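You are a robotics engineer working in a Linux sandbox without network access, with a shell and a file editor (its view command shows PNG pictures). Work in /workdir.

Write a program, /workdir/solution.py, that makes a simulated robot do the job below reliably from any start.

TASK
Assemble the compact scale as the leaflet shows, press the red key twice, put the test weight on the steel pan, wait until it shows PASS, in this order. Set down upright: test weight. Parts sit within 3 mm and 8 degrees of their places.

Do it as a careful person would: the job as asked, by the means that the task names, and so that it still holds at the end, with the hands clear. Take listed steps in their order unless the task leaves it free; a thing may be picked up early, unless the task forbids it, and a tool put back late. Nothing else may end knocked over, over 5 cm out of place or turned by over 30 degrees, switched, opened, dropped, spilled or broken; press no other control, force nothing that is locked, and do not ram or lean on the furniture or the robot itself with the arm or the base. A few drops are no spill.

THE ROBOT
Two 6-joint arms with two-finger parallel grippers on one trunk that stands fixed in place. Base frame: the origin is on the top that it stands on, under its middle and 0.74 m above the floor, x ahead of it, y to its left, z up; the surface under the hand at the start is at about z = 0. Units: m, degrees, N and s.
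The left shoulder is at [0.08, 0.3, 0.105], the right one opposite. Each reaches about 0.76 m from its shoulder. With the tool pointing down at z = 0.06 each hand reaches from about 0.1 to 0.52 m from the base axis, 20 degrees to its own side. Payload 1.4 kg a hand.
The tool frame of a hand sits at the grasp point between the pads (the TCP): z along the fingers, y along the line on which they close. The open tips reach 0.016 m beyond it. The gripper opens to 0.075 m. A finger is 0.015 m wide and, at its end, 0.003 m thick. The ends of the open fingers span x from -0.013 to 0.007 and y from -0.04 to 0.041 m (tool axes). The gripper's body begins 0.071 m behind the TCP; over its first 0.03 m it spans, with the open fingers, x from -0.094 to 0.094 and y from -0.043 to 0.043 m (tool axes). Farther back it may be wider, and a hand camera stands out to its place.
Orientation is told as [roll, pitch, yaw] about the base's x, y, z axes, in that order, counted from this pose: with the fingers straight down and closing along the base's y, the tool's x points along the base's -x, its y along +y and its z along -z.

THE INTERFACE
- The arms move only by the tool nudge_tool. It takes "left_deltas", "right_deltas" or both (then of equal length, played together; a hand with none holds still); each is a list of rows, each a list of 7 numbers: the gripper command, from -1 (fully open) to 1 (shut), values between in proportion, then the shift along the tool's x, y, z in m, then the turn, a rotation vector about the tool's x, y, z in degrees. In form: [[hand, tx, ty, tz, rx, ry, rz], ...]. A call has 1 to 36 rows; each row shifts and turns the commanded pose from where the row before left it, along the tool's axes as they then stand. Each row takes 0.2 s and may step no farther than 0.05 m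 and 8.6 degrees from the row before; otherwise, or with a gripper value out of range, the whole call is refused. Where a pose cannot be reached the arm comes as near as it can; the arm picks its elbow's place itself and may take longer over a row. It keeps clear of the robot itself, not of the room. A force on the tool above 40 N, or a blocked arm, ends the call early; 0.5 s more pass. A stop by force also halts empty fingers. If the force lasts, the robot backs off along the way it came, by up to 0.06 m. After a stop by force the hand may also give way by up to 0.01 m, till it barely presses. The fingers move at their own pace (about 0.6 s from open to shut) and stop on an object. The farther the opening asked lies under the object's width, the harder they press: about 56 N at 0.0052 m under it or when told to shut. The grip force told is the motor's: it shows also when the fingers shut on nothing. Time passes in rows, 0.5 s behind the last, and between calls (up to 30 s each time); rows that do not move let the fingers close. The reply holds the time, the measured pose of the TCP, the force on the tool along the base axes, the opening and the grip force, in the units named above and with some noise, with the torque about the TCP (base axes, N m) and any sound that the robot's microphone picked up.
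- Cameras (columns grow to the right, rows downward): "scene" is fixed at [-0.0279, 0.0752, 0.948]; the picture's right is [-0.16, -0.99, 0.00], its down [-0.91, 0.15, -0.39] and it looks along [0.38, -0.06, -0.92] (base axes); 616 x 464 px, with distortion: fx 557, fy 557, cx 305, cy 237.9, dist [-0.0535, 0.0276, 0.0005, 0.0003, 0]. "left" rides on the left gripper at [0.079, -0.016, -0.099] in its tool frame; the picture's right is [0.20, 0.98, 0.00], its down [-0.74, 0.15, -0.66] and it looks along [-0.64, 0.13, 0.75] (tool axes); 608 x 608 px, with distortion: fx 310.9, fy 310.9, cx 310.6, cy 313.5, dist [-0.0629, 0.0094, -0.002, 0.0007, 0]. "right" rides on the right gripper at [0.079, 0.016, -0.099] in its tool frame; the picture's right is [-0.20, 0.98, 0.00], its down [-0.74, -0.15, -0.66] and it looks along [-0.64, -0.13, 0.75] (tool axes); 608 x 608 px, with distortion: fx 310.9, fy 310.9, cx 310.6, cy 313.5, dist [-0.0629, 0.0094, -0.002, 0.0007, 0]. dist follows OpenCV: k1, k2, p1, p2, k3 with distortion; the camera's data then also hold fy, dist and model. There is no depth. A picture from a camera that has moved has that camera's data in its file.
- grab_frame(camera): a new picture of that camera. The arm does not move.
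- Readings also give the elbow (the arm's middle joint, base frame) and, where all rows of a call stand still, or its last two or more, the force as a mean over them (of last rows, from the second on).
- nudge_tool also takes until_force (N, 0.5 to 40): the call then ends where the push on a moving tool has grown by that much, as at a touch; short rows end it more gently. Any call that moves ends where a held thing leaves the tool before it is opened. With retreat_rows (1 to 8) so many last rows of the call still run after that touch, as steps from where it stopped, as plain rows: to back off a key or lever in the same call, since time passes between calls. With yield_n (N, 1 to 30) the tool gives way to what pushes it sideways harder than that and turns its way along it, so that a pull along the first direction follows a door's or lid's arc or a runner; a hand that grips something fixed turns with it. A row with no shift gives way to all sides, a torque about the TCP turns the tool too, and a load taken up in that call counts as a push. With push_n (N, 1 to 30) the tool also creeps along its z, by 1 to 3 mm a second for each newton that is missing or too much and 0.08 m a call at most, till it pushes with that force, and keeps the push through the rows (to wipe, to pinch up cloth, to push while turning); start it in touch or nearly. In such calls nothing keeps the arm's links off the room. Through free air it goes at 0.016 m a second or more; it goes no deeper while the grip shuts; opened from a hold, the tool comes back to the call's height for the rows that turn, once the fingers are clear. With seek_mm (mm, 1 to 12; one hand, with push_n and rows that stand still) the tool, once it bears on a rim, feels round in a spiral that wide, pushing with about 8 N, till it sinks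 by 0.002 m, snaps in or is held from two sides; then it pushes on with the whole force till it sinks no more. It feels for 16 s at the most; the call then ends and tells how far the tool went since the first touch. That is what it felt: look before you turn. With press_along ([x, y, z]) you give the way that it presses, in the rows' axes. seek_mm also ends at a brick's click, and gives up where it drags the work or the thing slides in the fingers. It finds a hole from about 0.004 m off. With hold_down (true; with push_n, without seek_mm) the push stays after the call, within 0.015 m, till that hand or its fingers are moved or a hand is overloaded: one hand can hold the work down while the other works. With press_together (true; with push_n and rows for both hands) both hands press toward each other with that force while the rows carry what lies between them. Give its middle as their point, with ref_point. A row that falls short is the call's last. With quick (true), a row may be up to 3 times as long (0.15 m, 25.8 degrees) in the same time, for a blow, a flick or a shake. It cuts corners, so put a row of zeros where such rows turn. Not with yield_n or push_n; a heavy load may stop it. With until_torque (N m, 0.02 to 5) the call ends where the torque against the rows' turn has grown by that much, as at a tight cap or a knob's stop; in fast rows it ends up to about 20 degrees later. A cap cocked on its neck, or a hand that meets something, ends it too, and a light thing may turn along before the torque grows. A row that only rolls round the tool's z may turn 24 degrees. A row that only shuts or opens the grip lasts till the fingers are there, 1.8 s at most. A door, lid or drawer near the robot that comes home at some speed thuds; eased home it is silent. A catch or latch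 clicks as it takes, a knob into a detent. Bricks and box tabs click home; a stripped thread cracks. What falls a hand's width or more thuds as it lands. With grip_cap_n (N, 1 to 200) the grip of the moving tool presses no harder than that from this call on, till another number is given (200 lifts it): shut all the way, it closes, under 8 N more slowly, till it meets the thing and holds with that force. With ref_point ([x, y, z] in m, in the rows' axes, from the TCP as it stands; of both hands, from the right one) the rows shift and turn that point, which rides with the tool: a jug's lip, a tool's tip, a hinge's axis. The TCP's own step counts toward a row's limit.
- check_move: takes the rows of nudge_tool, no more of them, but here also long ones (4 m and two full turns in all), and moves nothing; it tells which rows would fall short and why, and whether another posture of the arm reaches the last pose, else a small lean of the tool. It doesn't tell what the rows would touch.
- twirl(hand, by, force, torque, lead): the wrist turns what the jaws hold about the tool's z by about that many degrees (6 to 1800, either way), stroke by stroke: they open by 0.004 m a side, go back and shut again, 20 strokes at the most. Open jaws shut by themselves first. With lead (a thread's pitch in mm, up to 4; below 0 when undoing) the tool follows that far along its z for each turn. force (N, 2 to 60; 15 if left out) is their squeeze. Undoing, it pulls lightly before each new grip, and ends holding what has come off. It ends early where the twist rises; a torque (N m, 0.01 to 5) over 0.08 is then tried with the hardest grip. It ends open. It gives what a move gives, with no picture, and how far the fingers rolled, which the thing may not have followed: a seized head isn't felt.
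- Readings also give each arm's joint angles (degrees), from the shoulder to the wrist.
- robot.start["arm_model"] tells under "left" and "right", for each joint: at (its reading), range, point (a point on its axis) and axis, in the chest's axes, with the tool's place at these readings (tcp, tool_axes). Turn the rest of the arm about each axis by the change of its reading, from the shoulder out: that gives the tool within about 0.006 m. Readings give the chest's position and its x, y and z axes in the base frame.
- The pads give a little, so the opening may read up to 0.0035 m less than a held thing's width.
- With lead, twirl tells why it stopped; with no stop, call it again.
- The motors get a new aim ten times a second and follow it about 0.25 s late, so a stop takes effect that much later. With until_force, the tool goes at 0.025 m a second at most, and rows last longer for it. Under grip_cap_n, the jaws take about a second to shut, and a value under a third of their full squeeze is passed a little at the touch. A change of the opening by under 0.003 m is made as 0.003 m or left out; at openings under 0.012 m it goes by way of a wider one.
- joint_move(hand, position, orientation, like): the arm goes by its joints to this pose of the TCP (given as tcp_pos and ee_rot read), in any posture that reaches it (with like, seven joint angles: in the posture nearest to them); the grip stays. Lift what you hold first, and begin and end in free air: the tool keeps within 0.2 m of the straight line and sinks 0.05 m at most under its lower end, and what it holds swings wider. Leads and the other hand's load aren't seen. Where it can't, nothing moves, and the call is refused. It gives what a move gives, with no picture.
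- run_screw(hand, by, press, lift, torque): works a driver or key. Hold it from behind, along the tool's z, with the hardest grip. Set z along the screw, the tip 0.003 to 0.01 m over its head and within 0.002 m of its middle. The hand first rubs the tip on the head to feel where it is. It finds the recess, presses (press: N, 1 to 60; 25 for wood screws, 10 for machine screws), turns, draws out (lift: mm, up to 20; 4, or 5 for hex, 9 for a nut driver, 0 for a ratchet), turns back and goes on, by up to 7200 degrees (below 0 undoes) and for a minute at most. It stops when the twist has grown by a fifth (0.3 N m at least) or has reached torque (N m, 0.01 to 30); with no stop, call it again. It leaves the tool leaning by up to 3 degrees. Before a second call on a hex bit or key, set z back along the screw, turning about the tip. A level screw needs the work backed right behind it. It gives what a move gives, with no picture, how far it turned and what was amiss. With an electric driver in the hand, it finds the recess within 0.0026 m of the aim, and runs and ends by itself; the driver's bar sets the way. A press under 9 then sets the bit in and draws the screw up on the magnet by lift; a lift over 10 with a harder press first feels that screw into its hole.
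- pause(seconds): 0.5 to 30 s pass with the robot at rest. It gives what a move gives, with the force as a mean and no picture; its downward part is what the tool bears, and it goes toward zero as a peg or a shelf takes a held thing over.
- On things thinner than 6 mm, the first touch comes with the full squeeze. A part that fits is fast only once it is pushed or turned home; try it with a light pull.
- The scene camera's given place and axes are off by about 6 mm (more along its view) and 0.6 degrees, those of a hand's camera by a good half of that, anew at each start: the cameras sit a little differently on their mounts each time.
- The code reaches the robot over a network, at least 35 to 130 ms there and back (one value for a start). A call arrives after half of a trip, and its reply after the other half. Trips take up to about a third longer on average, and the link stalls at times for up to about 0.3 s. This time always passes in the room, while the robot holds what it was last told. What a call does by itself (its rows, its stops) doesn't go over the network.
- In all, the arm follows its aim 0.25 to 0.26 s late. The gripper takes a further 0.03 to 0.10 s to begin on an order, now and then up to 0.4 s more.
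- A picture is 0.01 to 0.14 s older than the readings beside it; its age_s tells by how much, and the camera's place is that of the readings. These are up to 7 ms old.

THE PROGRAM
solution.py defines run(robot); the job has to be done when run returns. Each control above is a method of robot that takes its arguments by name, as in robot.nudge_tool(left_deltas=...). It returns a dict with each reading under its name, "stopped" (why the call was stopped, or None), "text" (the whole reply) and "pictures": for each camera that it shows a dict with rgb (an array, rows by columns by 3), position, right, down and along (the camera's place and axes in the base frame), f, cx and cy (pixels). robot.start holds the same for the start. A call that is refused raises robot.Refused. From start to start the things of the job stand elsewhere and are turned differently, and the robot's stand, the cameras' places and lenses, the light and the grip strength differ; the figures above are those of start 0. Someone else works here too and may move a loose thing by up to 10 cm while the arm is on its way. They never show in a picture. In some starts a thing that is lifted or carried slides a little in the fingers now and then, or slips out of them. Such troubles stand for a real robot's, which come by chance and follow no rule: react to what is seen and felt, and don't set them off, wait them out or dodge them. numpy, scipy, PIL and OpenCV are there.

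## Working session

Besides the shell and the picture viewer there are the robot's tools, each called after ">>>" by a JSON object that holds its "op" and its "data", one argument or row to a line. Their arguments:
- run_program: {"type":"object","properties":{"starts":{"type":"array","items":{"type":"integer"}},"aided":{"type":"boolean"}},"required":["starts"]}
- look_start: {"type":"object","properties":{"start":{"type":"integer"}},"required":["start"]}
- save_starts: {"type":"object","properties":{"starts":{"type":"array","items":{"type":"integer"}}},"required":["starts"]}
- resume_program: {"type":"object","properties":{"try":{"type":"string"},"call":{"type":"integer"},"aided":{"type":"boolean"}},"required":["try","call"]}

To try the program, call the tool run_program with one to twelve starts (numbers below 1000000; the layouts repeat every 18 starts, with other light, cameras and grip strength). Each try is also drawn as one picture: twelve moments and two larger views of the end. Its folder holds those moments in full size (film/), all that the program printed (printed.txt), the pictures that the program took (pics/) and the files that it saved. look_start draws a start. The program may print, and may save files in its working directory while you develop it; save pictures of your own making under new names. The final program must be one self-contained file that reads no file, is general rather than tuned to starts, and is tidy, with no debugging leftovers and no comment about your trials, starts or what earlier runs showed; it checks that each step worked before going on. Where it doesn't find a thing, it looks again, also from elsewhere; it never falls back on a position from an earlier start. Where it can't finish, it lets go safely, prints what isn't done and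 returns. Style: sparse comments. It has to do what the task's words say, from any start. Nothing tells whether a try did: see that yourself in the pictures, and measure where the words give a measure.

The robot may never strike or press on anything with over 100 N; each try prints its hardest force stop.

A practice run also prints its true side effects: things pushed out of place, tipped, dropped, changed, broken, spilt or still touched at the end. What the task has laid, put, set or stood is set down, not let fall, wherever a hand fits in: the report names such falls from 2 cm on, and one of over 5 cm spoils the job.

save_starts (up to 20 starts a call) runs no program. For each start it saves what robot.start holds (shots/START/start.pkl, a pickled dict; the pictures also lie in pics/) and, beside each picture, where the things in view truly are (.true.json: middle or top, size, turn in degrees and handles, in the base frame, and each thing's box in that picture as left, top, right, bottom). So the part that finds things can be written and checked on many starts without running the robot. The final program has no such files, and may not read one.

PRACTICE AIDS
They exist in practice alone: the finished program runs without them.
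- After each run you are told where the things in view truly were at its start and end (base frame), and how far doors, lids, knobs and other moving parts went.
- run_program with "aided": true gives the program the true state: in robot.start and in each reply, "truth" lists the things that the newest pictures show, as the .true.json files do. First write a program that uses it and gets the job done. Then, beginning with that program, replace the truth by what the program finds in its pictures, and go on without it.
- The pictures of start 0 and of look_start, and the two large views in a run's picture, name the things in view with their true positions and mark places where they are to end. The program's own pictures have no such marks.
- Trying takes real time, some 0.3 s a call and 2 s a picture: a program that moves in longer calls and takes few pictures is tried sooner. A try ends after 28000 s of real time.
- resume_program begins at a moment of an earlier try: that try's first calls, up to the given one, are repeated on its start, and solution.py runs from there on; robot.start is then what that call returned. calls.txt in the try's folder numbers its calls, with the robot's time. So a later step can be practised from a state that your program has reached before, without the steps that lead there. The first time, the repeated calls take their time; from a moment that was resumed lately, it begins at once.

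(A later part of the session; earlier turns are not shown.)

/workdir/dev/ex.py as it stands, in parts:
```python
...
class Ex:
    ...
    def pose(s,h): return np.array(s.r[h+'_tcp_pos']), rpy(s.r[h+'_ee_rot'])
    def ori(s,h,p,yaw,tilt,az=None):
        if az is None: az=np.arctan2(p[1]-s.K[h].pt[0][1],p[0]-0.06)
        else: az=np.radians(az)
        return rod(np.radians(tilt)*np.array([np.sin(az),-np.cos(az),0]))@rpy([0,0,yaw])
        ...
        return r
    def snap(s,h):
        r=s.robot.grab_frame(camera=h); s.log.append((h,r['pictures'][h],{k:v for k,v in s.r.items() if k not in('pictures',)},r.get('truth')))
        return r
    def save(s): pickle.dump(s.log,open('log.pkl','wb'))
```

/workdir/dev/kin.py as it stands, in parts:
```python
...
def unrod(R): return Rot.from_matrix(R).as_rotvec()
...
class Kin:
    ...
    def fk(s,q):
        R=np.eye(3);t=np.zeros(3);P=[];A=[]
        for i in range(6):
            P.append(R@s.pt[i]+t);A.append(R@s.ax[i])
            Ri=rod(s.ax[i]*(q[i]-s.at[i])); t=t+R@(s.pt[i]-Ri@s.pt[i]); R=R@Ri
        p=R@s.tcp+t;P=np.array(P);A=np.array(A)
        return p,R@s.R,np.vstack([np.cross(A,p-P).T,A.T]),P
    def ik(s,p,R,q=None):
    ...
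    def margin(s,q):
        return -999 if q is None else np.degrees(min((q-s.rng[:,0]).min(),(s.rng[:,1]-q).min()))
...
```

>>> {"op": "run_program", "data": {
  "starts": [1],
  "aided": true
}}

```text
start 1: the program ran to its end; ended at 105 s after 72 calls; force stops 0; side effects: none; picture: runs/004_start1/film.png
truly, at the start (base frame, m): dust seal middle [0.186, 0.159, 0.014], turned 114.0 degrees; steel pan middle [0.363, -0.123, 0.014], turned -90.0 degrees; pan guard middle [0.334, -0.227, 0.018], turned 63.0 degrees; penlight battery middle [0.323, 0.24, 0.016], turned 5.0 degrees; penlight battery middle [0.192, 0.256, 0.016], turned -9.0 degrees; battery cover middle [0.388, 0.117, 0.018], turned -115.0 degrees; bubble level middle [0.256, 0.273, 0.008], turned -180.0 degrees; pan support middle [0.265, -0.101, 0.016], turned 82.0 degrees; red key middle [0.255, -0.032, 0.031], slid to -0.0 (shut 0.0, open 0.002); test weight middle [0.222, -0.233, 0.042], turned -14.0 degrees; steel pan top [0.363, -0.123, 0.019], turned -90.0 degrees; compact scale middle [0.318, 0.002, 0.03], turned -90.0 degrees; scale job board middle [0.318, 0.002, 0.012], turned -90.0 degrees; grey key middle [0.232, -0.032, 0.031], slid to -0.0 (shut 0.0, open 0.002); leaflet middle [0.579, 0.009, 0.133], turned -90.0 degrees; duster middle [0.568, 0.702, 0.021], its own corners [[0.507, 0.675, 0.001], [0.473, 0.751, 0.004], [0.582, 0.651, 0.042], [0.623, 0.618, 0.001]], 21% lying open
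truly, at the end (base frame, m): dust seal middle [0.186, 0.159, 0.014], turned 114.0 degrees; steel pan middle [0.363, -0.123, 0.014], turned -90.0 degrees; pan guard middle [0.334, -0.227, 0.018], turned 63.0 degrees; penlight battery middle [0.192, 0.256, 0.016], turned -9.0 degrees; battery cover middle [0.388, 0.117, 0.018], turned -115.0 degrees; pan support middle [0.265, -0.101, 0.016], turned 82.0 degrees; red key middle [0.255, -0.032, 0.031], slid to -0.0 (shut 0.0, open 0.002); test weight middle [0.222, -0.233, 0.042], turned -14.0 degrees; steel pan top [0.363, -0.123, 0.019], turned -90.0 degrees; compact scale middle [0.318, 0.002, 0.03], turned -90.0 degrees; grey key middle [0.232, -0.032, 0.031], slid to -0.0 (shut 0.0, open 0.002); scale job board middle [0.318, 0.002, 0.012], turned -90.0 degrees; leaflet middle [0.579, 0.009, 0.133], turned -90.0 degrees
truly, parts that move: red key slides from 0 (shut) to 2 (open) mm: -0 at the start, -0 to -0 on the way, -0 at the end; grey key slides from 0 (shut) to 2 (open) mm: -0 at the start, -0 to -0 on the way, -0 at the end
9] None 59.7
go left [0.2013 0.2677 0.055 ] m 24 err [ -0.3 -18.6   0.1] [ -0.1   0.3 -89.7] [0.4, 0.7, -0.5] None 60.6
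go left [0.192 0.256 0.11 ] m 15 err [-0.9  3.4 -1.7] [  0.4   0.2 -89.3] [-1.6, 0.1, -2.0] None 63.6
battery cover 0
go left [0.388 0.117 0.11 ] m 34 err [-335.6  -54.2   -2. ] [  0.5   0.4 -89.6] [1.2, 0.9, 0.5] None 66.2
go left [0.3856 0.1022 0.055 ] m 42 err [-339.6  -40.    29.8] [ -5.2  10.6 -52.5] [0.6, -3.1, 1.7] None 68.0
go left [0.4011 0.1097 0.055 ] m 38 err [-348.3  -49.8   28. ] [ -2.9  -0.9 -93.4] [-0.4, 0.8, -0.8] None 69.6
go left [0.3993 0.1268 0.055 ] m 42 err [-346.4  -66.9   28. ] [   3.9  -25.8 -159.4] [-1.1, 0.9, -1.3] None 70.5
go left [0.388 0.117 0.11 ] m 34 err [-334.2  -29.7   21.8] [   4.3  -25.7 -158.7] [-0.6, -0.2, -1.3] None 73.4
bubble level 0
go left [0.256 0.273 0.11 ] m 19 err [ -29.7 -281.3   73.3] [   3.5  -26.2 -159.5] [1.4, -0.4, 1.0] None 75.4
go left [0.2592 0.2583 0.055 ] m 28 err [ -32.4 -268.2  114.2] [ -11.   -17.2 -105. ] [-0.4, -0.9, 0.2] None 76.6
go left [0.2709 0.271  0.055 ] m 29 err [ -35.6 -295.1  120.6] [ -10.5  -18.2 -105.2] [-0.4, 1.3, -1.2] None 79.5
go left [0.263  0.2863 0.055 ] m 28 err [ -10.1 -306.8  119.7] [ -10.7  -17.9 -105.5] [-0.9, 1.1, -1.4] None 82.3
go left [0.256 0.273 0.11 ] m 19 err [ -13.8 -268.8  112.4] [ -10.5  -17.8 -104.9] [1.8, -3.0, 2.7] None 85.2
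pan support 0
go right [ 0.265 -0.101  0.11 ] m 20 err [  8.8 -19.3  -1.1] [ 0.1  0.1 -4.4] [-2.9, -2.2, -1.7] None 86.8
go right [ 0.2785 -0.1075  0.055 ] m 28 err [  8.  -18.8   0.4] [-0.1  0.  -4.2] [-0.1, 1.2, 0.4] None 89.6
go right [ 0.2758 -0.0906  0.055 ] m 26 err [ 10.3 -18.8   1.1] [ 0.1 -0.1 -4.6] [-2.0, -1.2, -0.5] None 92.5
go right [ 0.2589 -0.0873  0.055 ] m 28 err [ 27.8 -21.3   1.3] [  0.2  -0.1 -71.8] [4.3, 1.9, 0.6] None 93.5
go right [ 0.265 -0.101  0.11 ] m 20 err [  9.3 -16.5  -0.7] [ -0.1   0.4 -71.2] [1.8, 1.6, -0.7] None 96.4
test weight 0
go right [ 0.222 -0.233  0.11 ] m 18 err [ -7.7 114.2   0.3] [  0.1   0.2 -59.5] [-0.7, -1.9, -1.0] None 97.6
go right [ 0.2321 -0.2441  0.095 ] m 17 err [-19.9 115.3   6.8] [ -1.6  -1.7 -29.5] [0.5, 1.2, 0.3] None 99.6
go right [ 0.2359 -0.2273  0.095 ] m 19 err [-13.9 109.5   6.7] [ -1.4  -1.7 -32.8] [-1.0, -1.3, -0.6] None 102.4
go right [ 0.2214 -0.218   0.095 ] m 17 err [  0.4 100.3   6.5] [  -0.2   -2.3 -102.7] [-1.7, -1.0, -0.2] None 103.3
go right [ 0.222 -0.233  0.11 ] m 18 err [ -5.4 119.3  -0.5] [ -0.8   0.7 -70.4] [0.6, -0.4, -0.1] None 105.4
```

```bash
cd /workdir/dev; cat > cam.py <<'EOF'
import numpy as np, cv2
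from kin import rod, unrod
def T(R=np.eye(3),t=(0,0,0)):
    M=np.eye(4);M[:3,:3]=R;M[:3,3]=t;return M
def inv(M): return T(M[:3,:3].T,-M[:3,:3].T@M[:3,3])
def ap(M,P): return np.asarray(P)@M[:3,:3].T+M[:3,3]
class View:
    def __init__(s,pic):
        s.rgb=pic['rgb']; s.f=np.array([pic['f'],pic['fy']]); s.c=np.array([pic['cx'],pic['cy']]); s.d=np.array(pic['dist'],float)
        R=np.array([pic['right'],pic['down'],pic['along']]).T; U,_,V=np.linalg.svd(R)
        s.pose=T(U@V,pic['position'])
    def proj(s,P):
        z=np.maximum(P[...,2],1e-3);x=P[...,0]/z;y=P[...,1]/z;r=x*x+y*y;k1,k2,p1,p2,k3=s.d
        g=1+r*(k1+r*(k2+r*k3))
        return np.stack([x*g+2*p1*x*y+p2*(r+2*x*x),y*g+p1*(r+2*y*y)+2*p2*x*y],-1)*s.f+s.c
    def rays(s,uv):
        K=np.array([[s.f[0],0,s.c[0]],[0,s.f[1],s.c[1]],[0,0,1]])
        xy=cv2.undistortPointsIter(np.asarray(uv,float).reshape(-1,1,2),K,s.d,None,None,(3,20,1e-8))[:,0]
        return np.c_[xy,np.ones(len(xy))]
    def rect(s,pose,x0,x1,y0,y1,z,res):
        X,Y=np.meshgrid(np.arange(x1,x0,-res),np.arange(y1,y0,-res),indexing='ij')
        uv=s.proj(ap(inv(pose),np.stack([X,Y,np.full_like(X,z)],-1))).astype(np.float32)
        return cv2.remap(s.rgb,uv[...,0],uv[...,1],cv2.INTER_CUBIC)
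EOF
python3 -c "
from cam import *
import pickle
from PIL import Image
L=pickle.load(open('../runs/003_start6/log.pkl','rb'))
ims=[]
for k in (0,1,2,3,6,8,14):
    v=View(L[k][1]); im=v.rect(v.pose,0.318-0.125,0.318+0.125,0.002-0.07,0.002+0.07,0.03,0.0005).copy()
    im[::40,:]//=2; im[:,20::40]//=2
    ims.append(im)
Image.fromarray(np.hstack(ims)).save('../v/a.png')
"
```

```text
(no output)
```

View /workdir/v/a.png

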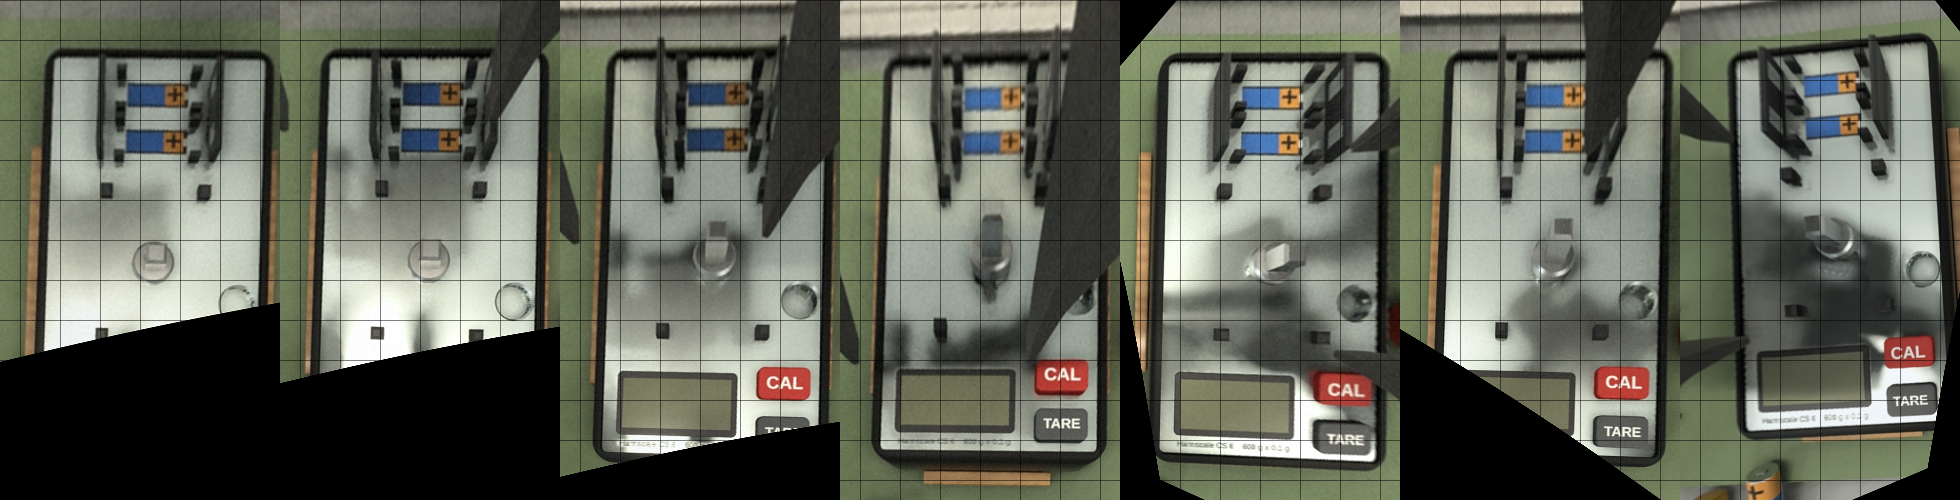

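```bash
cd /workdir/dev; cat > fit.py <<'EOF'
import numpy as np, cv2
from cam import *
LUMA=np.array([.33,.34,.33]); BLUE=np.array([-1,0,1.])*.7; RED=np.array([1,-.5,-.5])*.7; 
def rrect(cx,cy,a,b,r=0,n=5):
    if r<=0: return np.array([[cx+a,cy+b],[cx-a,cy+b],[cx-a,cy-b],[cx+a,cy-b]])
    out=[]
    for k,(sx,sy) in enumerate([(1,1),(-1,1),(-1,-1),(1,-1)]):
        t=np.linspace(0,np.pi/2,n)+k*np.pi/2
        out.append(np.c_[cx+sx*(a-r)+r*np.cos(t),cy+sy*(b-r)+r*np.sin(t)])
    return np.vstack(out)
def at(p,z): return np.c_[p,np.full(len(p),z)]
def prism(p,z0,z1): return np.vstack([at(p,z0),at(p,z1)])
def circle(cx,cy,r,n=32):
    t=np.arange(n)*2*np.pi/n; return np.c_[cx+r*np.cos(t),cy+r*np.sin(t)]
def expm(d): return T(rod(d[:3]),d[3:])
def logm(M): return np.r_[unrod(M[:3,:3]),M[:3,3]]
def outline(v,M,V,step=3.0):
    """samples on the outline of convex solid: (i,j,t) barycentric, uv, normal"""
    Pc=ap(M,V)
    if Pc[:,2].min()<0.01:
        Pc=Pc.copy(); Pc[:,2]=np.maximum(Pc[:,2],0.01)
    xy=Pc[:,:2]/Pc[:,2:]
    i=cv2.convexHull(xy.astype(np.float32)*300,returnPoints=False)[:,0]; j=np.roll(i,-1)
    L=np.linalg.norm(xy[j]-xy[i],axis=1)*v.f[0]; c=np.r_[0,np.cumsum(L)]
    s=np.arange(step/2,c[-1],step); k=np.searchsorted(c,s,side='right')-1; t=(s-c[k])/L[k]
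    i,j=i[k],j[k]; t=t*Pc[i,2]/(t*Pc[i,2]+(1-t)*Pc[j,2])
    P=Pc[i]+(Pc[j]-Pc[i])*t[:,None]; uv=v.proj(P); d=v.proj(P+(Pc[j]-Pc[i])*1e-3)-uv
    n=np.c_[d[:,1],-d[:,0]]; n/=np.linalg.norm(n,axis=1)[:,None]+1e-12
    ok=(np.abs(P[:,:2]/P[:,2:]).max(1)<1.3)&(uv.min(1)>3)&(uv[:,0]<v.rgb.shape[1]-4)&(uv[:,1]<v.rgb.shape[0]-4)
    return i[ok],j[ok],t[ok],uv[ok],n[ok]
def search(img,uv,n,w,R,sig=None):
    s=np.arange(-R-2,R+2.01,0.5); tg=np.c_[-n[:,1],n[:,0]]
    pr=0
    for o in (-1,0,1):
        q=(uv[:,None]+s[None,:,None]*n[:,None]+o*tg[:,None]).astype(np.float32)
        pr=pr+cv2.remap(img,q[...,0],q[...,1],cv2.INTER_LINEAR,borderMode=cv2.BORDER_REPLICATE)/3
    pr=np.einsum('nsc,nc->ns',pr,w)
    g=(pr[:,:-4]+pr[:,1:-3]-pr[:,3:-1]-pr[:,4:])/2; s=s[2:-2]
    pk=(g[:,1:-1]>=g[:,:-2])&(g[:,1:-1]>g[:,2:])
    sc=np.where(pk,np.sqrt(np.maximum(g[:,1:-1],0))*np.exp(-0.5*(s[1:-1]/(sig or R))**2),0); k=sc.argmax(1)+1; r=np.arange(len(k))
    a,b,c=g[r,k-1],g[r,k],g[r,k+1]
    off=s[k]+0.25*np.clip((a-c)/np.minimum(a-2*b+c,-1e-6),-1,1)
    return off,np.where(sc.max(1)>0,b,0)
def jac(v,M,P,n):
    Pc=ap(M,P); z=Pc[:,2]; u0=v.proj(Pc); G=np.stack([((v.proj(Pc+e*1e-5)-u0)*n).sum(1)/1e-5 for e in np.eye(3)],1)@M[:3,:3]
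    return np.c_[np.cross(P,G),G],G
EOF
cat > scale_ba.py <<'EOF'
from fit import *
import pickle,sys,json
from PIL import Image
from scipy.optimize import least_squares
par=dict(dx=0.,da=97.,db=53.,dr=6.,zd=30.,i1=59.,i2=82.,iw=5.3,iy0=14.,iy1=-4.,iy2=-13.,lx=-71.5,ly=17.,la=15.,lb=30.,lia=12.,lib=27.,lz=30.3,rx=-63.,ry=-34.,ka=8.,kb=13.,kr=3.,kz=34.,gx=-86.,
 sx=-3.,sa=35.,sb=24.,ss=2.5,sz=35.,wx=70.5,wa=22.,wy=27.,wt=1.2,wz=44.,lo=30.)
def model(p):
    g=type('o',(),p); m=[]
    m.append((at(rrect(g.dx,0,g.da,g.db,g.dr),g.zd),LUMA))
    for x in (g.i1,g.i2):
        m.append((at(rrect(x,(g.iy0+g.iy1)/2,g.iw,(g.iy0-g.iy1)/2),g.lo),BLUE))
        m.append((at(rrect(x,(g.iy2+g.iy1)/2,g.iw,(g.iy1-g.iy2)/2),g.lo),-BLUE))
    m.append((prism(rrect(g.lx,g.ly,g.la,g.lb,1.5),g.zd,g.lz),-LUMA))
    m.append((at(rrect(g.lx,g.ly,g.lia,g.lib),g.lz),LUMA+np.array([.3,.3,-.6])))
    m.append((prism(rrect(g.rx,g.ry,g.ka,g.kb,g.kr),g.zd+.5,g.kz),RED))
    m.append((prism(rrect(g.gx,g.ry,g.ka,g.kb,g.kr),g.zd+.5,g.kz),-LUMA))
    for a in(-1,1):
        for b in (-1,1): m.append((np.vstack([prism(rrect(g.sx+a*g.sa,b*g.sb,g.ss,g.ss),g.zd,g.sz-1),at(rrect(g.sx+a*g.sa,b*g.sb,g.ss-1,g.ss-1),g.sz)]),-LUMA))
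    for b in(-1,1): m.append((prism(rrect(g.wx,b*g.wy,g.wa,g.wt),g.zd,g.wz),-LUMA))
    return [(V/1000,w) for V,w in m]
def fingermask(h):
    m=np.zeros((608,608),np.uint8)
    if h=='left': P=[[(218,248),(35,400),(100,480),(60,608),(500,608),(545,480),(395,275),(368,440),(300,440),(290,478),(188,468),(228,255)]]
    else: P=[[(222,280),(80,470),(130,608),(540,608),(520,480),(565,400),(385,248),(378,262),(428,468),(322,478),(310,435),(250,435),(240,295)]]
    cv2.fillPoly(m,np.array(P),1); return cv2.dilate(m,np.ones((9,9)))
def samples(v,M,m,mask):
    out=[]
    for k,(V,w) in enumerate(m):
        i,j,t,uv,n=outline(v,M,V); ok=mask[uv[:,1].astype(int),uv[:,0].astype(int)]==0
        out.append((np.full(ok.sum(),k),i[ok],j[ok],t[ok],uv[ok],n[ok],np.tile(w,(ok.sum(),1))))
    return [np.concatenate(a) for a in zip(*out)]
def pts(m,k,i,j,t):
    o=np.r_[0,np.cumsum([len(V) for V,_ in m])]; A=np.vstack([V for V,_ in m]); return A[o[k]+i]*(1-t[:,None])+A[o[k]+j]*t[:,None]
def coarse(v,M,m,mask):
    img=cv2.GaussianBlur(v.rgb.astype(np.float32),(0,0),3); gx=cv2.Sobel(img,-1,1,0)/8; gy=cv2.Sobel(img,-1,0,1)/8
    best=(-1e9,)
    for yaw in (-6,-3,0,3,6):
      for dz in (-0.006,0,0.006):
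        M1=M@T(rod([0,0,np.radians(yaw)]),[0,0,dz]); k,i,j,t,uv,n,w=[a[::3] for a in samples(v,M1,m,mask)]
        D=np.stack(np.meshgrid(np.arange(-45,46,3),np.arange(-45,46,3)),-1).reshape(-1,2)
        q=np.clip((uv[None]+D[:,None]).round().astype(int),0,607)
        g=-((gx[q[...,1],q[...,0]]*w).sum(-1)*n[:,0]+(gy[q[...,1],q[...,0]]*w).sum(-1)*n[:,1])
        sc=np.clip(g,-4,4).mean(1); b=sc.argmax()
        if sc[b]>best[0]: best=(sc[b],M1,D[b],pts(m,k,i,j,t),n)
    _,M1,d,P,n=best; J,_=jac(v,M1,P,n)
    return M1@expm(np.linalg.solve(J.T@J+np.diag([1/.05**2]*3+[1/.01**2]*3)*10,J.T@(n@d)))
def refine(v,M,m,mask,Rs=(10,10,8,6,6,4,4,3,3)):
    img=v.rgb.astype(np.float32)
    for R in Rs:
        k,i,j,t,uv,n,w=samples(v,M,m,mask); off,g=search(img,uv,n,w,R); J,_=jac(v,M,pts(m,k,i,j,t),n); d=np.zeros(6)
        for _ in range(4):
            W=np.clip(g/20,0,1)/(1+((off-J@d)/(R/4))**2)
            d=np.linalg.solve((J.T*W)@J+np.diag([1/.02**2]*3+[1/.005**2]*3),(J.T*W)@off)
        M=M@expm(d)
    return M
def draw(v,uv,S=2,col=(255,0,255),im=None):
    if im is None: im=cv2.resize(v.rgb,None,fx=S,fy=S,interpolation=cv2.INTER_CUBIC)
    for u in uv: cv2.circle(im,tuple(((u+.5)*S*16-8).round().astype(int)),10,col,-1,cv2.LINE_AA,4)
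    return im
if __name__=='__main__':
    L=pickle.load(open('../runs/003_start6/log.pkl','rb')); L=[L[k] for k in (0,1,2,3,4,5,6,7,8,13,14,15,16)]
    S=T(t=[0.318,0.002,0]); Vs=[View(l[1]) for l in L]; masks=[fingermask(l[0]) for l in L]; m=model(par)
    Ms=[refine(v,coarse(v,inv(v.pose)@S,m,mk),m,mk) for v,mk in zip(Vs,masks)]
    names=[k for k in par if k not in('dx','zd','rx')]
    for it,R in enumerate((5,5,4,4,3,3,2,2,2)):
        m=model(par); dm=[model({**par,k:par[k]+0.01}) for k in names]; A=[];b=[];Wt=[]
        for a,(v,M,mk) in enumerate(zip(Vs,Ms,masks)):
            k,i,j,t,uv,n,w=samples(v,M,m,mk); off,g=search(v.rgb.astype(np.float32),uv,n,w,R); P=pts(m,k,i,j,t); J,G=jac(v,M,P,n)
            Jf=np.zeros((len(P),6*len(Vs)+len(names))); Jf[:,6*a:6*a+6]=J
            for c,d in enumerate(dm): Jf[:,6*len(Vs)+c]=((pts(d,k,i,j,t)-P)*G).sum(1)/0.01
            A.append(Jf);b.append(off);Wt.append(np.clip(g/20,0,1))
        A=np.vstack(A);b=np.concatenate(b);Wt=np.concatenate(Wt);d=np.zeros(A.shape[1])
        for _ in range(5):
            W=Wt/(1+((b-A@d)/(R/5))**2); d=np.linalg.solve((A.T*W)@A+np.diag([100]*(6*len(Vs))+[.3]*len(names)),(A.T*W)@b)
        Ms=[M@expm(d[6*a:6*a+6]) for a,M in enumerate(Ms)]
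        for c,k in enumerate(names): par[k]+=d[6*len(Vs)+c]
        print(it,np.median(np.abs(b-A@d)))
    print({k:round(float(v),2) for k,v in par.items()})
    for l,v,M in zip(L,Vs,Ms):
        E=S@inv(M)@inv(v.pose); print(l[0],(((S@inv(M))[:3,3]-v.pose[:3,3])*1e3).round(1),np.degrees(unrod(E[:3,:3])).round(2))
    pickle.dump((par,L,Ms),open('ba0.pkl','wb'))
    m=model(par); ims=[draw(v,samples(v,M,m,mk)[4])[:760,150:1050] for v,M,mk in zip(Vs,Ms,masks)]
    Image.fromarray(np.vstack([np.hstack([ims[2],ims[4]]),np.hstack([ims[6],ims[10]])])).save('../v/a.png')
EOF
time python3 scale_ba.py
```

```text
0 0.15887161927349677
1 0.14517147048018897
2 0.1367874290350209
3 0.13553960309294133
4 0.13232036240326717
5 0.13172466337455463
6 0.12789146827642
7 0.12738898483425806
8 0.12747827797363945
{'dx': 0.0, 'da': 97.65, 'db': 51.66, 'dr': 2.59, 'zd': 30.0, 'i1': 56.54, 'i2': 79.55, 'iw': 4.96, 'iy0': 14.83, 'iy1': -3.55, 'iy2': -13.26, 'lx': -73.51, 'ly': 15.97, 'la': 15.41, 'lb': 28.89, 'lia': 12.04, 'lib': 26.05, 'lz': 30.64, 'rx': -63.0, 'ry': -34.02, 'ka': 7.46, 'kb': 12.03, 'kr': 3.07, 'kz': 33.53, 'gx': -85.98, 'sx': -3.98, 'sa': 35.02, 'sb': 23.5, 'ss': 2.97, 'sz': 35.27, 'wx': 68.07, 'wa': 20.96, 'wy': 27.19, 'wt': 1.57, 'wz': 42.57, 'lo': 30.02}
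left [ 1.4 -1.1 -4.7] [ 1.48 -0.68  1.91]
left [ 0.4 -1.9 -4.1] [ 1.75 -1.04  1.64]
left [ 1.4 -0.6 -5.1] [ 1.93 -1.08  1.69]
left [ 0.4 -1.6 -6.4] [ 1.82 -1.69  1.2 ]
left [ 0.1 -3.1 -3.9] [ 2.04 -0.37  1.63]
left [-1.2 -0.4  0.3] [ 1.45 -0.74  1.77]
left [-0.9 -1.4 -0.2] [ 1.76 -1.09  1.61]
left [-0.4 -2.  -2.2] [ 1.77 -1.01  1.45]
left [ 0.7 -1.  -3.1] [ 1.65 -1.    1.85]
right [-20.9   2.9   0.3] [ 2.27 -2.74 -4.3 ]
right [-20.3   5.4  -1.1] [ 2.18 -2.45 -3.83]
right [-18.    8.4   0.1] [ 2.18 -2.51 -3.59]
right [-16.3  11.9  -1.8] [ 1.78 -2.74 -3.82]
real	0m12.650s
user	0m13.646s
sys	0m0.503s
```

View /workdir/v/a.png

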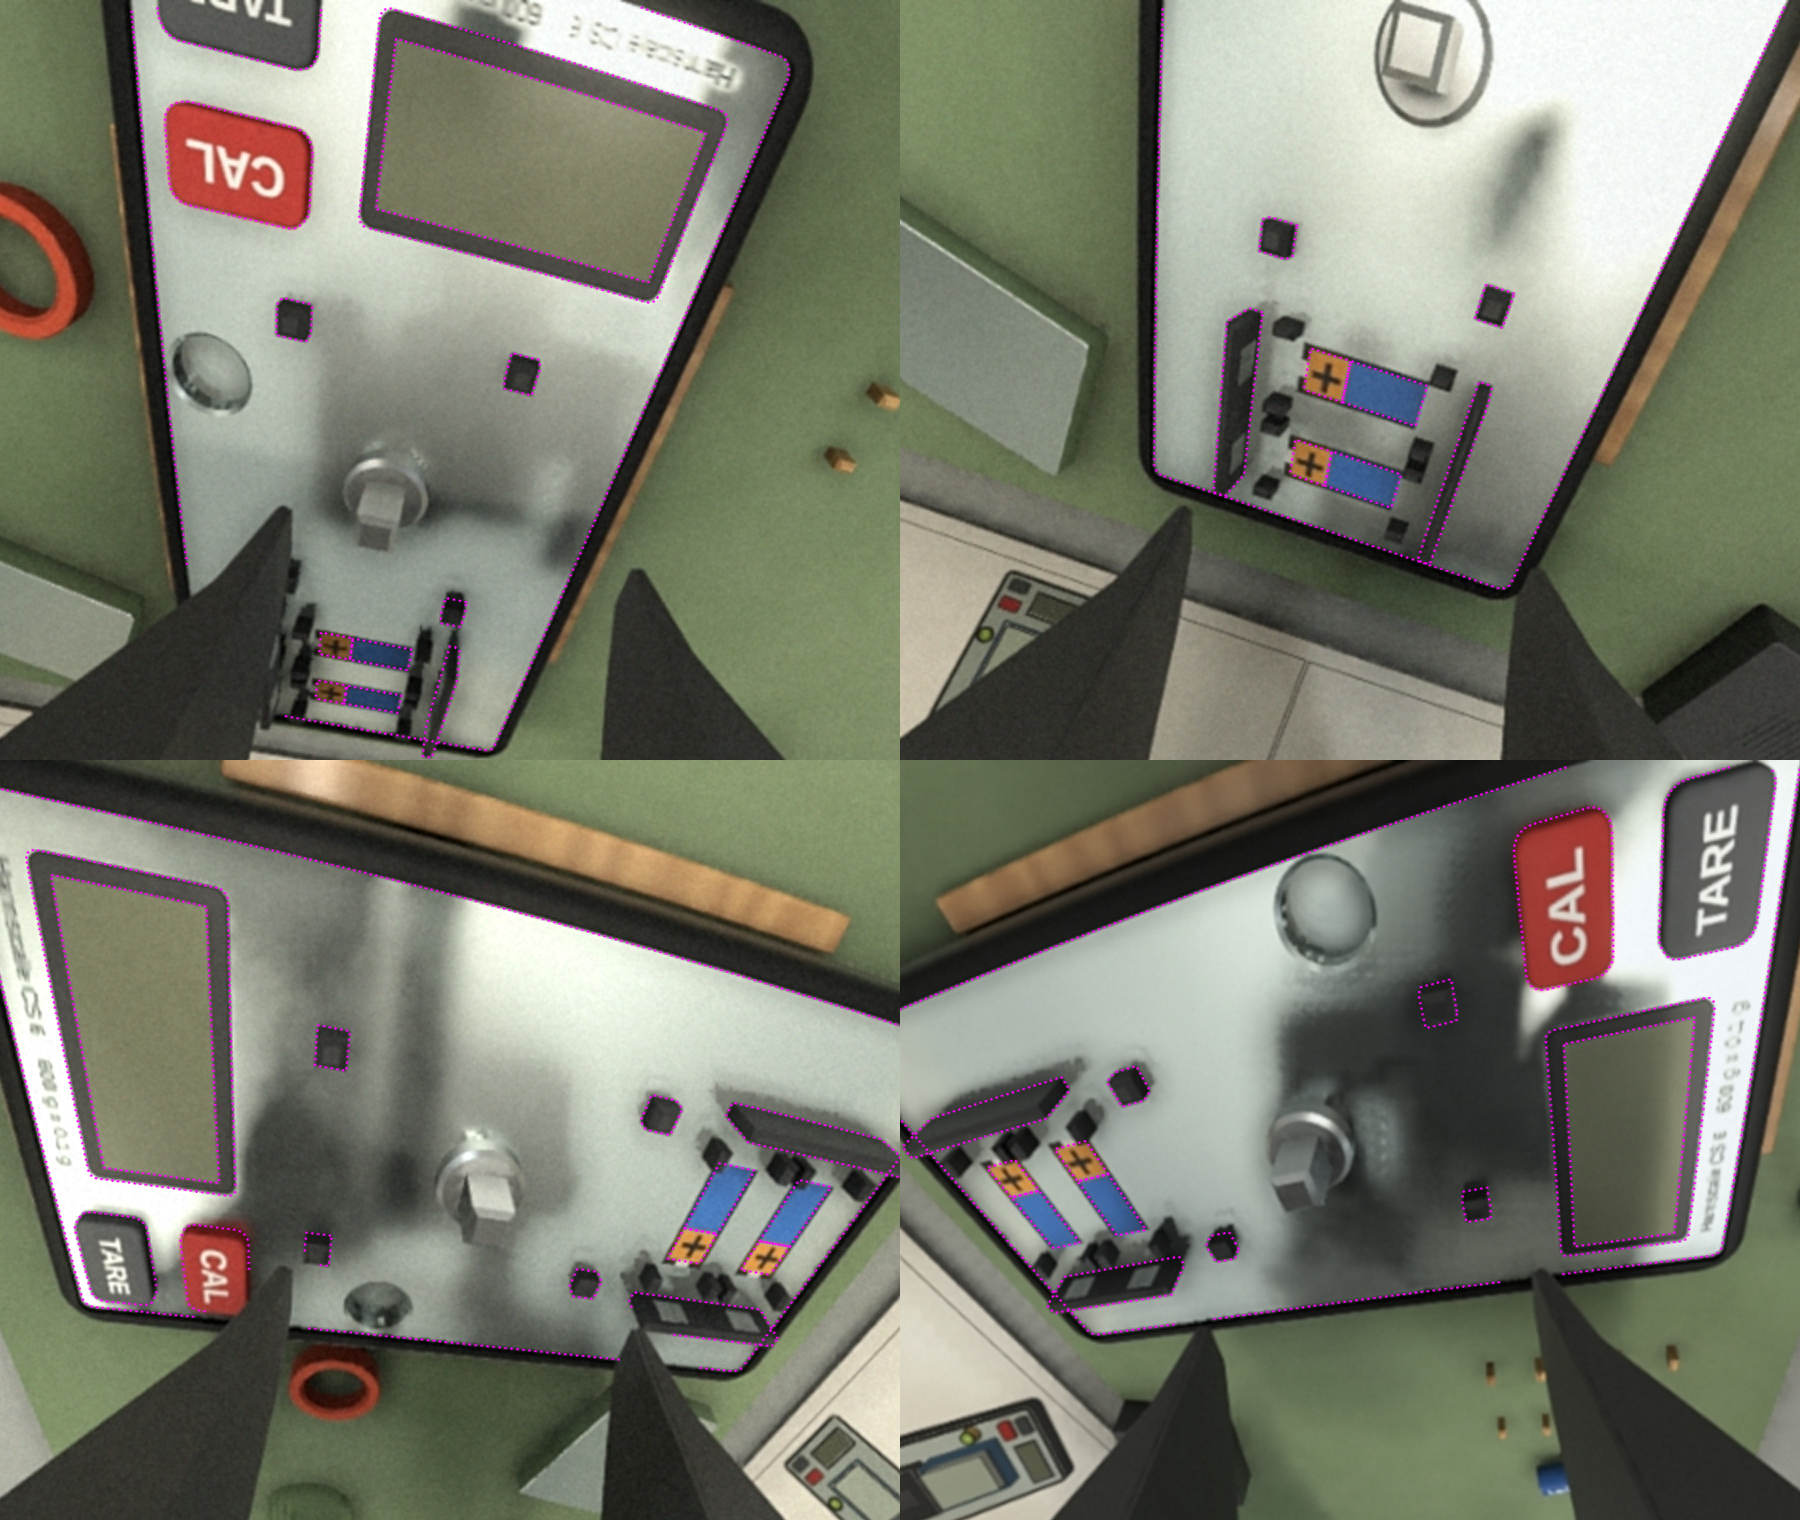

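```bash
cd /workdir; python3 - <<'EOF'
import re
s=open('dev/ex.py').read()
s=s.replace("    def snap(s,h):","""    def jgo(s,h,p,Rb,**kw):
        K=s.K[h]; p0,Ra=s.cmd[h]; p=np.array(p,float)
        q1=K.ik(p,Rb); m=K.margin(q1)
        if m<2: print('UNREACH',p,m); return
        q0=K.ik(p0,Ra)
        n=int(max(np.linalg.norm(p-p0)/0.035,np.degrees(np.abs(q1-q0)).max()/6,np.degrees(np.linalg.norm(unrod(Ra.T@Rb)))/6))+1
        rows=[];pc,Rc=p0,Ra
        for i in range(1,n+1):
            pn,Rn,_,_=K.fk(q0+(q1-q0)*i/n)
            rows.append([s.g[h],*(Rc.T@(pn-pc)),*np.degrees(unrod(Rc.T@Rn))]); pc,Rc=pn,Rn
        for i in range(0,n,36):
            r=s.robot.nudge_tool(**{h+'_deltas':[[float(x) for x in w] for w in rows[i:i+36]]},**kw)
        s.r=r; s.cmd[h]=(p,Rb); s.rep(h); return r
    def rep(s,h):
        a,b=s.pose(h); p,Rb=s.cmd[h]; K=s.K[h]; r=s.r
        print(h[0],p.round(4),'err',((a-p)*1e3).round(1),np.degrees(unrod(b@Rb.T)).round(1),'dq',np.degrees(K.ik(a,b)-K.ik(p,Rb)).round(2),r[h+'_ft_force'],r['stopped'],r['t'])
    def grip(s,h,g,**kw):
        s.g[h]=g; s.r=s.robot.nudge_tool(**{h+'_deltas':[[g,0,0,0,0,0,0]]},**kw); print('grip',g,s.r[h+'_width'],s.r[h+'_grasp_force'],s.r['t'])
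    def snap(s,h):""")
s=s.replace("r.get('truth')))","r.get('truth'),s.cmd[h]))")
open('dev/ex.py','w').write(s)
EOF
cat > solution.py <<'EOF'
import sys; sys.path.insert(0,'/workdir/dev')
from ex import *
np.set_printoptions(suppress=True,linewidth=200)
def run(robot):
    e=Ex(robot)
    def v(h,p,yaw,tilt,az=None,snap=True):
        e.jgo(h,p,e.ori(h,p,yaw,tilt,az))
        if snap: e.snap(h)
    h='left'
    v(h,[0.36,0.25,0.12],0,10,snap=False)
    p=np.array([0.30,0.0,0.10]); R=e.ori(h,p,0,10); e.jgo(h,p,R)
    p[2]=0.08; e.jgo(h,p,R); e.snap(h)
    for ax in range(3):
        print('axis',ax)
        for sg,n in ((1,5),(-1,10),(1,5)):
            for i in range(n):
                p[ax]+=sg*0.0015; e.jgo(h,p,R); e.snap(h)
    e.save()
    for g in (-0.5,0,0.5,0.8,1,-1):
        e.grip(h,g); e.snap(h)
    v(h,[0.3,0.25,0.12],0,10,snap=False)
    h='right'
    v(h,[0.30,-0.05,0.12],0,10,snap=False)
    v(h,[0.30,0.0,0.08],0,10)
    for g in (-0.5,0,0.5,0.8,1,-1):
        e.grip(h,g); e.snap(h)
    v(h,[0.3,-0.25,0.13],0,10,snap=False)
    things=[t for t in robot.start['truth'] if 'centre' in t and t['name'] in ('dust seal','steel pan','pan guard','penlight battery','battery cover','bubble level','pan support','test weight')]
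    for t in things:
        c=np.array(t['centre']); h='left' if c[1]>0 else 'right'
        az=np.degrees(np.arctan2(c[1]-(0.3 if h=='left' else -0.3),c[0]-0.06))
        r=np.hypot(c[1]-(0.3 if h=='left' else -0.3),c[0]-0.06)
        tilt=0 if r<0.36 else 15
        print(t['name'],len(e.log))
        v(h,[c[0],c[1],0.12],az,tilt+5,snap=False)
        z=0.105 if t['name']=='test weight' else 0.058
        for dy in (-60,0,60):
            a=np.radians(az+dy)
            v(h,[c[0]+0.015*np.cos(a),c[1]+0.015*np.sin(a),z],az+dy,tilt)
        v(h,[c[0],c[1],0.12],az,tilt+5,snap=False)
    e.save()
    h='left'; e.grip(h,1)
    p=np.array([0.26,0.19,0.04]); R=e.ori(h,p,0,0); e.jgo(h,p,R)
    r=robot.nudge_tool(left_deltas=[[1,0,0,0.002,0,0,0]]*20,until_force=5); print(r['text'])
    for i in range(2):
        r=robot.nudge_tool(left_deltas=[[1,0,0,0,0,0,0]]*3); print(r['left_tcp_pos'],r['left_ft_force'])
    for i in range(6):
        r=robot.nudge_tool(left_deltas=[[1,0,0,0.003,0,0,0]]+[[1,0,0,0,0,0,0]]*3); print(r['left_tcp_pos'],r['left_ee_rot'],r['left_ft_force'],r['stopped'])
    r=robot.nudge_tool(left_deltas=[[1,0,0,-0.04,0,0,0]]); print(r['left_tcp_pos'],r['left_ft_force'])
    r=robot.nudge_tool(left_deltas=[[1,0,0,0,0,0,0]]*15,push_n=15); print(r['text'])
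    r=robot.nudge_tool(left_deltas=[[1,0,0,0,0,0,0]]*3); print(r['left_tcp_pos'],r['left_ft_force'])
    r=robot.nudge_tool(left_deltas=[[1,0,0,-0.04,0,0,0]]); print(r['left_tcp_pos'],r['left_ft_force'])
    r=robot.nudge_tool(left_deltas=[[1,0,0,0,0,0,20]]*9); print(r['text'],r['stopped'])
EOF
```

```text
(no output)
```

>>> {"op": "run_program", "data": {
  "starts": [1],
  "aided": true
}}

```text
start 1: the program ran to its end; ended at 204 s after 241 calls; force stops 0; side effects: none; picture: runs/005_start1/film.png
truly, at the start (base frame, m): dust seal middle [0.186, 0.159, 0.014], turned 114.0 degrees; steel pan middle [0.363, -0.123, 0.014], turned -90.0 degrees; pan guard middle [0.334, -0.227, 0.018], turned 63.0 degrees; penlight battery middle [0.323, 0.24, 0.016], turned 5.0 degrees; penlight battery middle [0.192, 0.256, 0.016], turned -9.0 degrees; battery cover middle [0.388, 0.117, 0.018], turned -115.0 degrees; bubble level middle [0.256, 0.273, 0.008], turned -180.0 degrees; pan support middle [0.265, -0.101, 0.016], turned 82.0 degrees; red key middle [0.255, -0.032, 0.031], slid to -0.0 (shut 0.0, open 0.002); test weight middle [0.222, -0.233, 0.042], turned -14.0 degrees; steel pan top [0.363, -0.123, 0.019], turned -90.0 degrees; compact scale middle [0.318, 0.002, 0.03], turned -90.0 degrees; scale job board middle [0.318, 0.002, 0.012], turned -90.0 degrees; grey key middle [0.232, -0.032, 0.031], slid to -0.0 (shut 0.0, open 0.002); leaflet middle [0.579, 0.009, 0.133], turned -90.0 degrees; duster middle [0.568, 0.702, 0.021], its own corners [[0.507, 0.675, 0.001], [0.473, 0.751, 0.004], [0.582, 0.651, 0.042], [0.623, 0.618, 0.001]], 21% lying open
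truly, at the end (base frame, m): steel pan middle [0.363, -0.123, 0.014], turned -90.0 degrees; pan guard middle [0.334, -0.227, 0.018], turned 63.0 degrees; penlight battery middle [0.323, 0.24, 0.016], turned 5.0 degrees; penlight battery middle [0.192, 0.256, 0.016], turned -9.0 degrees; battery cover middle [0.388, 0.117, 0.018], turned -115.0 degrees; pan support middle [0.265, -0.101, 0.016], turned 82.0 degrees; red key middle [0.255, -0.032, 0.031], slid to -0.0 (shut 0.0, open 0.002); test weight middle [0.222, -0.233, 0.042], turned -14.0 degrees; steel pan top [0.363, -0.123, 0.019], turned -90.0 degrees; compact scale middle [0.318, 0.002, 0.03], turned -90.0 degrees; grey key middle [0.232, -0.032, 0.031], slid to -0.0 (shut 0.0, open 0.002); scale job board middle [0.318, 0.002, 0.012], turned -90.0 degrees; leaflet middle [0.579, 0.009, 0.133], turned -90.0 degrees
truly, parts that move: red key slides from 0 (shut) to 2 (open) mm: -0 at the start, -0 to -0 on the way, -0 at the end; grey key slides from 0 (shut) to 2 (open) mm: -0 at the start, -0 to -0 on the way, -0 at the end
.0], [0.0, 1.0, 0.0], [0.0, 0.0, 1.0]]
[0.1973, 0.0261, 0.1457] [1.0, -0.7, 0.2]
[0.1973, 0.0261, 0.1456] [1.0, -0.8, 0.1]
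[0.1973, 0.0261, 0.1456] [10.1, -13.7, -115.6] [0.3, -0.1, 0.9] None
[0.1973, 0.0261, 0.1456] [10.1, -13.7, -115.6] [1.1, -0.9, 0.7] None
[0.1973, 0.0261, 0.1456] [10.1, -13.7, -115.6] [0.1, -2.0, -0.1] None
[0.1973, 0.0262, 0.1456] [10.1, -13.7, -115.6] [0.4, -1.4, 0.0] None
[0.1973, 0.0262, 0.1456] [10.1, -13.7, -115.6] [0.8, -0.9, 0.1] None
[0.1973, 0.0262, 0.1456] [10.1, -13.7, -115.6] [0.5, -1.0, 0.8] None
[0.1931, 0.0382, 0.1807] [-1.6, 2.3, -3.7]
t: 200.9
left_tcp_pos: [0.196, 0.0282, 0.148]
left_ee_rot: [10.4, -14.0, -115.8]
left_ft_force: [-0.2, 0.2, 1.0]
left_mean force: [0.6, -0.54, 2.41]
left_moment: [0.01, 0.06, 0.01]
left_width: 0.0
left_grasp_force: 40.9
left_joint angles: [67.7, -2.2, 0.0, 101.6, 63.6, 86.7, -46.4]
left_elbow: [0.0641, 0.2911, 0.369]
left hand out of reach, approached as far as the arm can: row 7 (row 7: the arm would meet the robot's body; short by 0.0 m and 0.0 degrees)
right_tcp_pos: [0.1091, -0.1208, 0.1688]
right_ee_rot: [3.5, -8.6, -25.8]
right_ft_force: [0.4, 0.1, 0.5]
right_mean force: [0.44, 0.58, 0.28]
right_moment: [0.01, 0.03, -0.01]
right_width: 0.075
right_grasp_force: 0.1
right_joint angles: [69.1, -21.1, 0.0, 110.6, 87.7, 98.9, 94.5]
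right_elbow: [0.0331, -0.3702, 0.3509]
left joints allow a turn about the tool's z of: [70.0, -170.0]
chest position: [-0.0002, -0.0, 0.105]
chest axes: [[1.0, 0.0, 0.0], [0.0, 1.0, 0.0], [0.0, 0.0, 1.0]]
[0.196, 0.0282, 0.148] [-0.5, -0.2, 0.3]
[0.1925, 0.0387, 0.1828] [-0.1, -2.3, -1.6]
t: 204.3
left_tcp_pos: [0.1927, 0.038, 0.1852]
left_ee_rot: [16.0, 5.9, 173.3]
left_ft_force: [-0.1, -2.4, 0.7]
left_moment: [-0.04, 0.02, 0.06]
left_width: 0.0
left_grasp_force: 41.1
left_joint angles: [69.5, -14.3, 0.0, 106.7, 70.7, 87.8, -117.6]
left_elbow: [0.044, 0.3421, 0.361]
left hand out of reach, approached as far as the arm can: row 4 (row 4: joint 6 at its end (1 is at the shoulder); short by 0.0 m and 7.0 degrees)
right_tcp_pos: [0.1091, -0.1208, 0.1688]
right_ee_rot: [3.5, -8.6, -25.8]
right_ft_force: [0.6, 0.5, 0.7]
right_moment: [0.02, 0.03, -0.01]
right_width: 0.075
right_grasp_force: 0.2
right_joint angles: [69.2, -21.1, 0.0, 110.6, 87.7, 98.9, 94.5]
right_elbow: [0.0331, -0.3702, 0.3509]
left joints allow a turn about the tool's z of: [0.0, -250.0]
chest position: [-0.0002, -0.0, 0.105]
chest axes: [[1.0, 0.0, 0.0], [0.0, 1.0, 0.0], [0.0, 0.0, 1.0]] None
```

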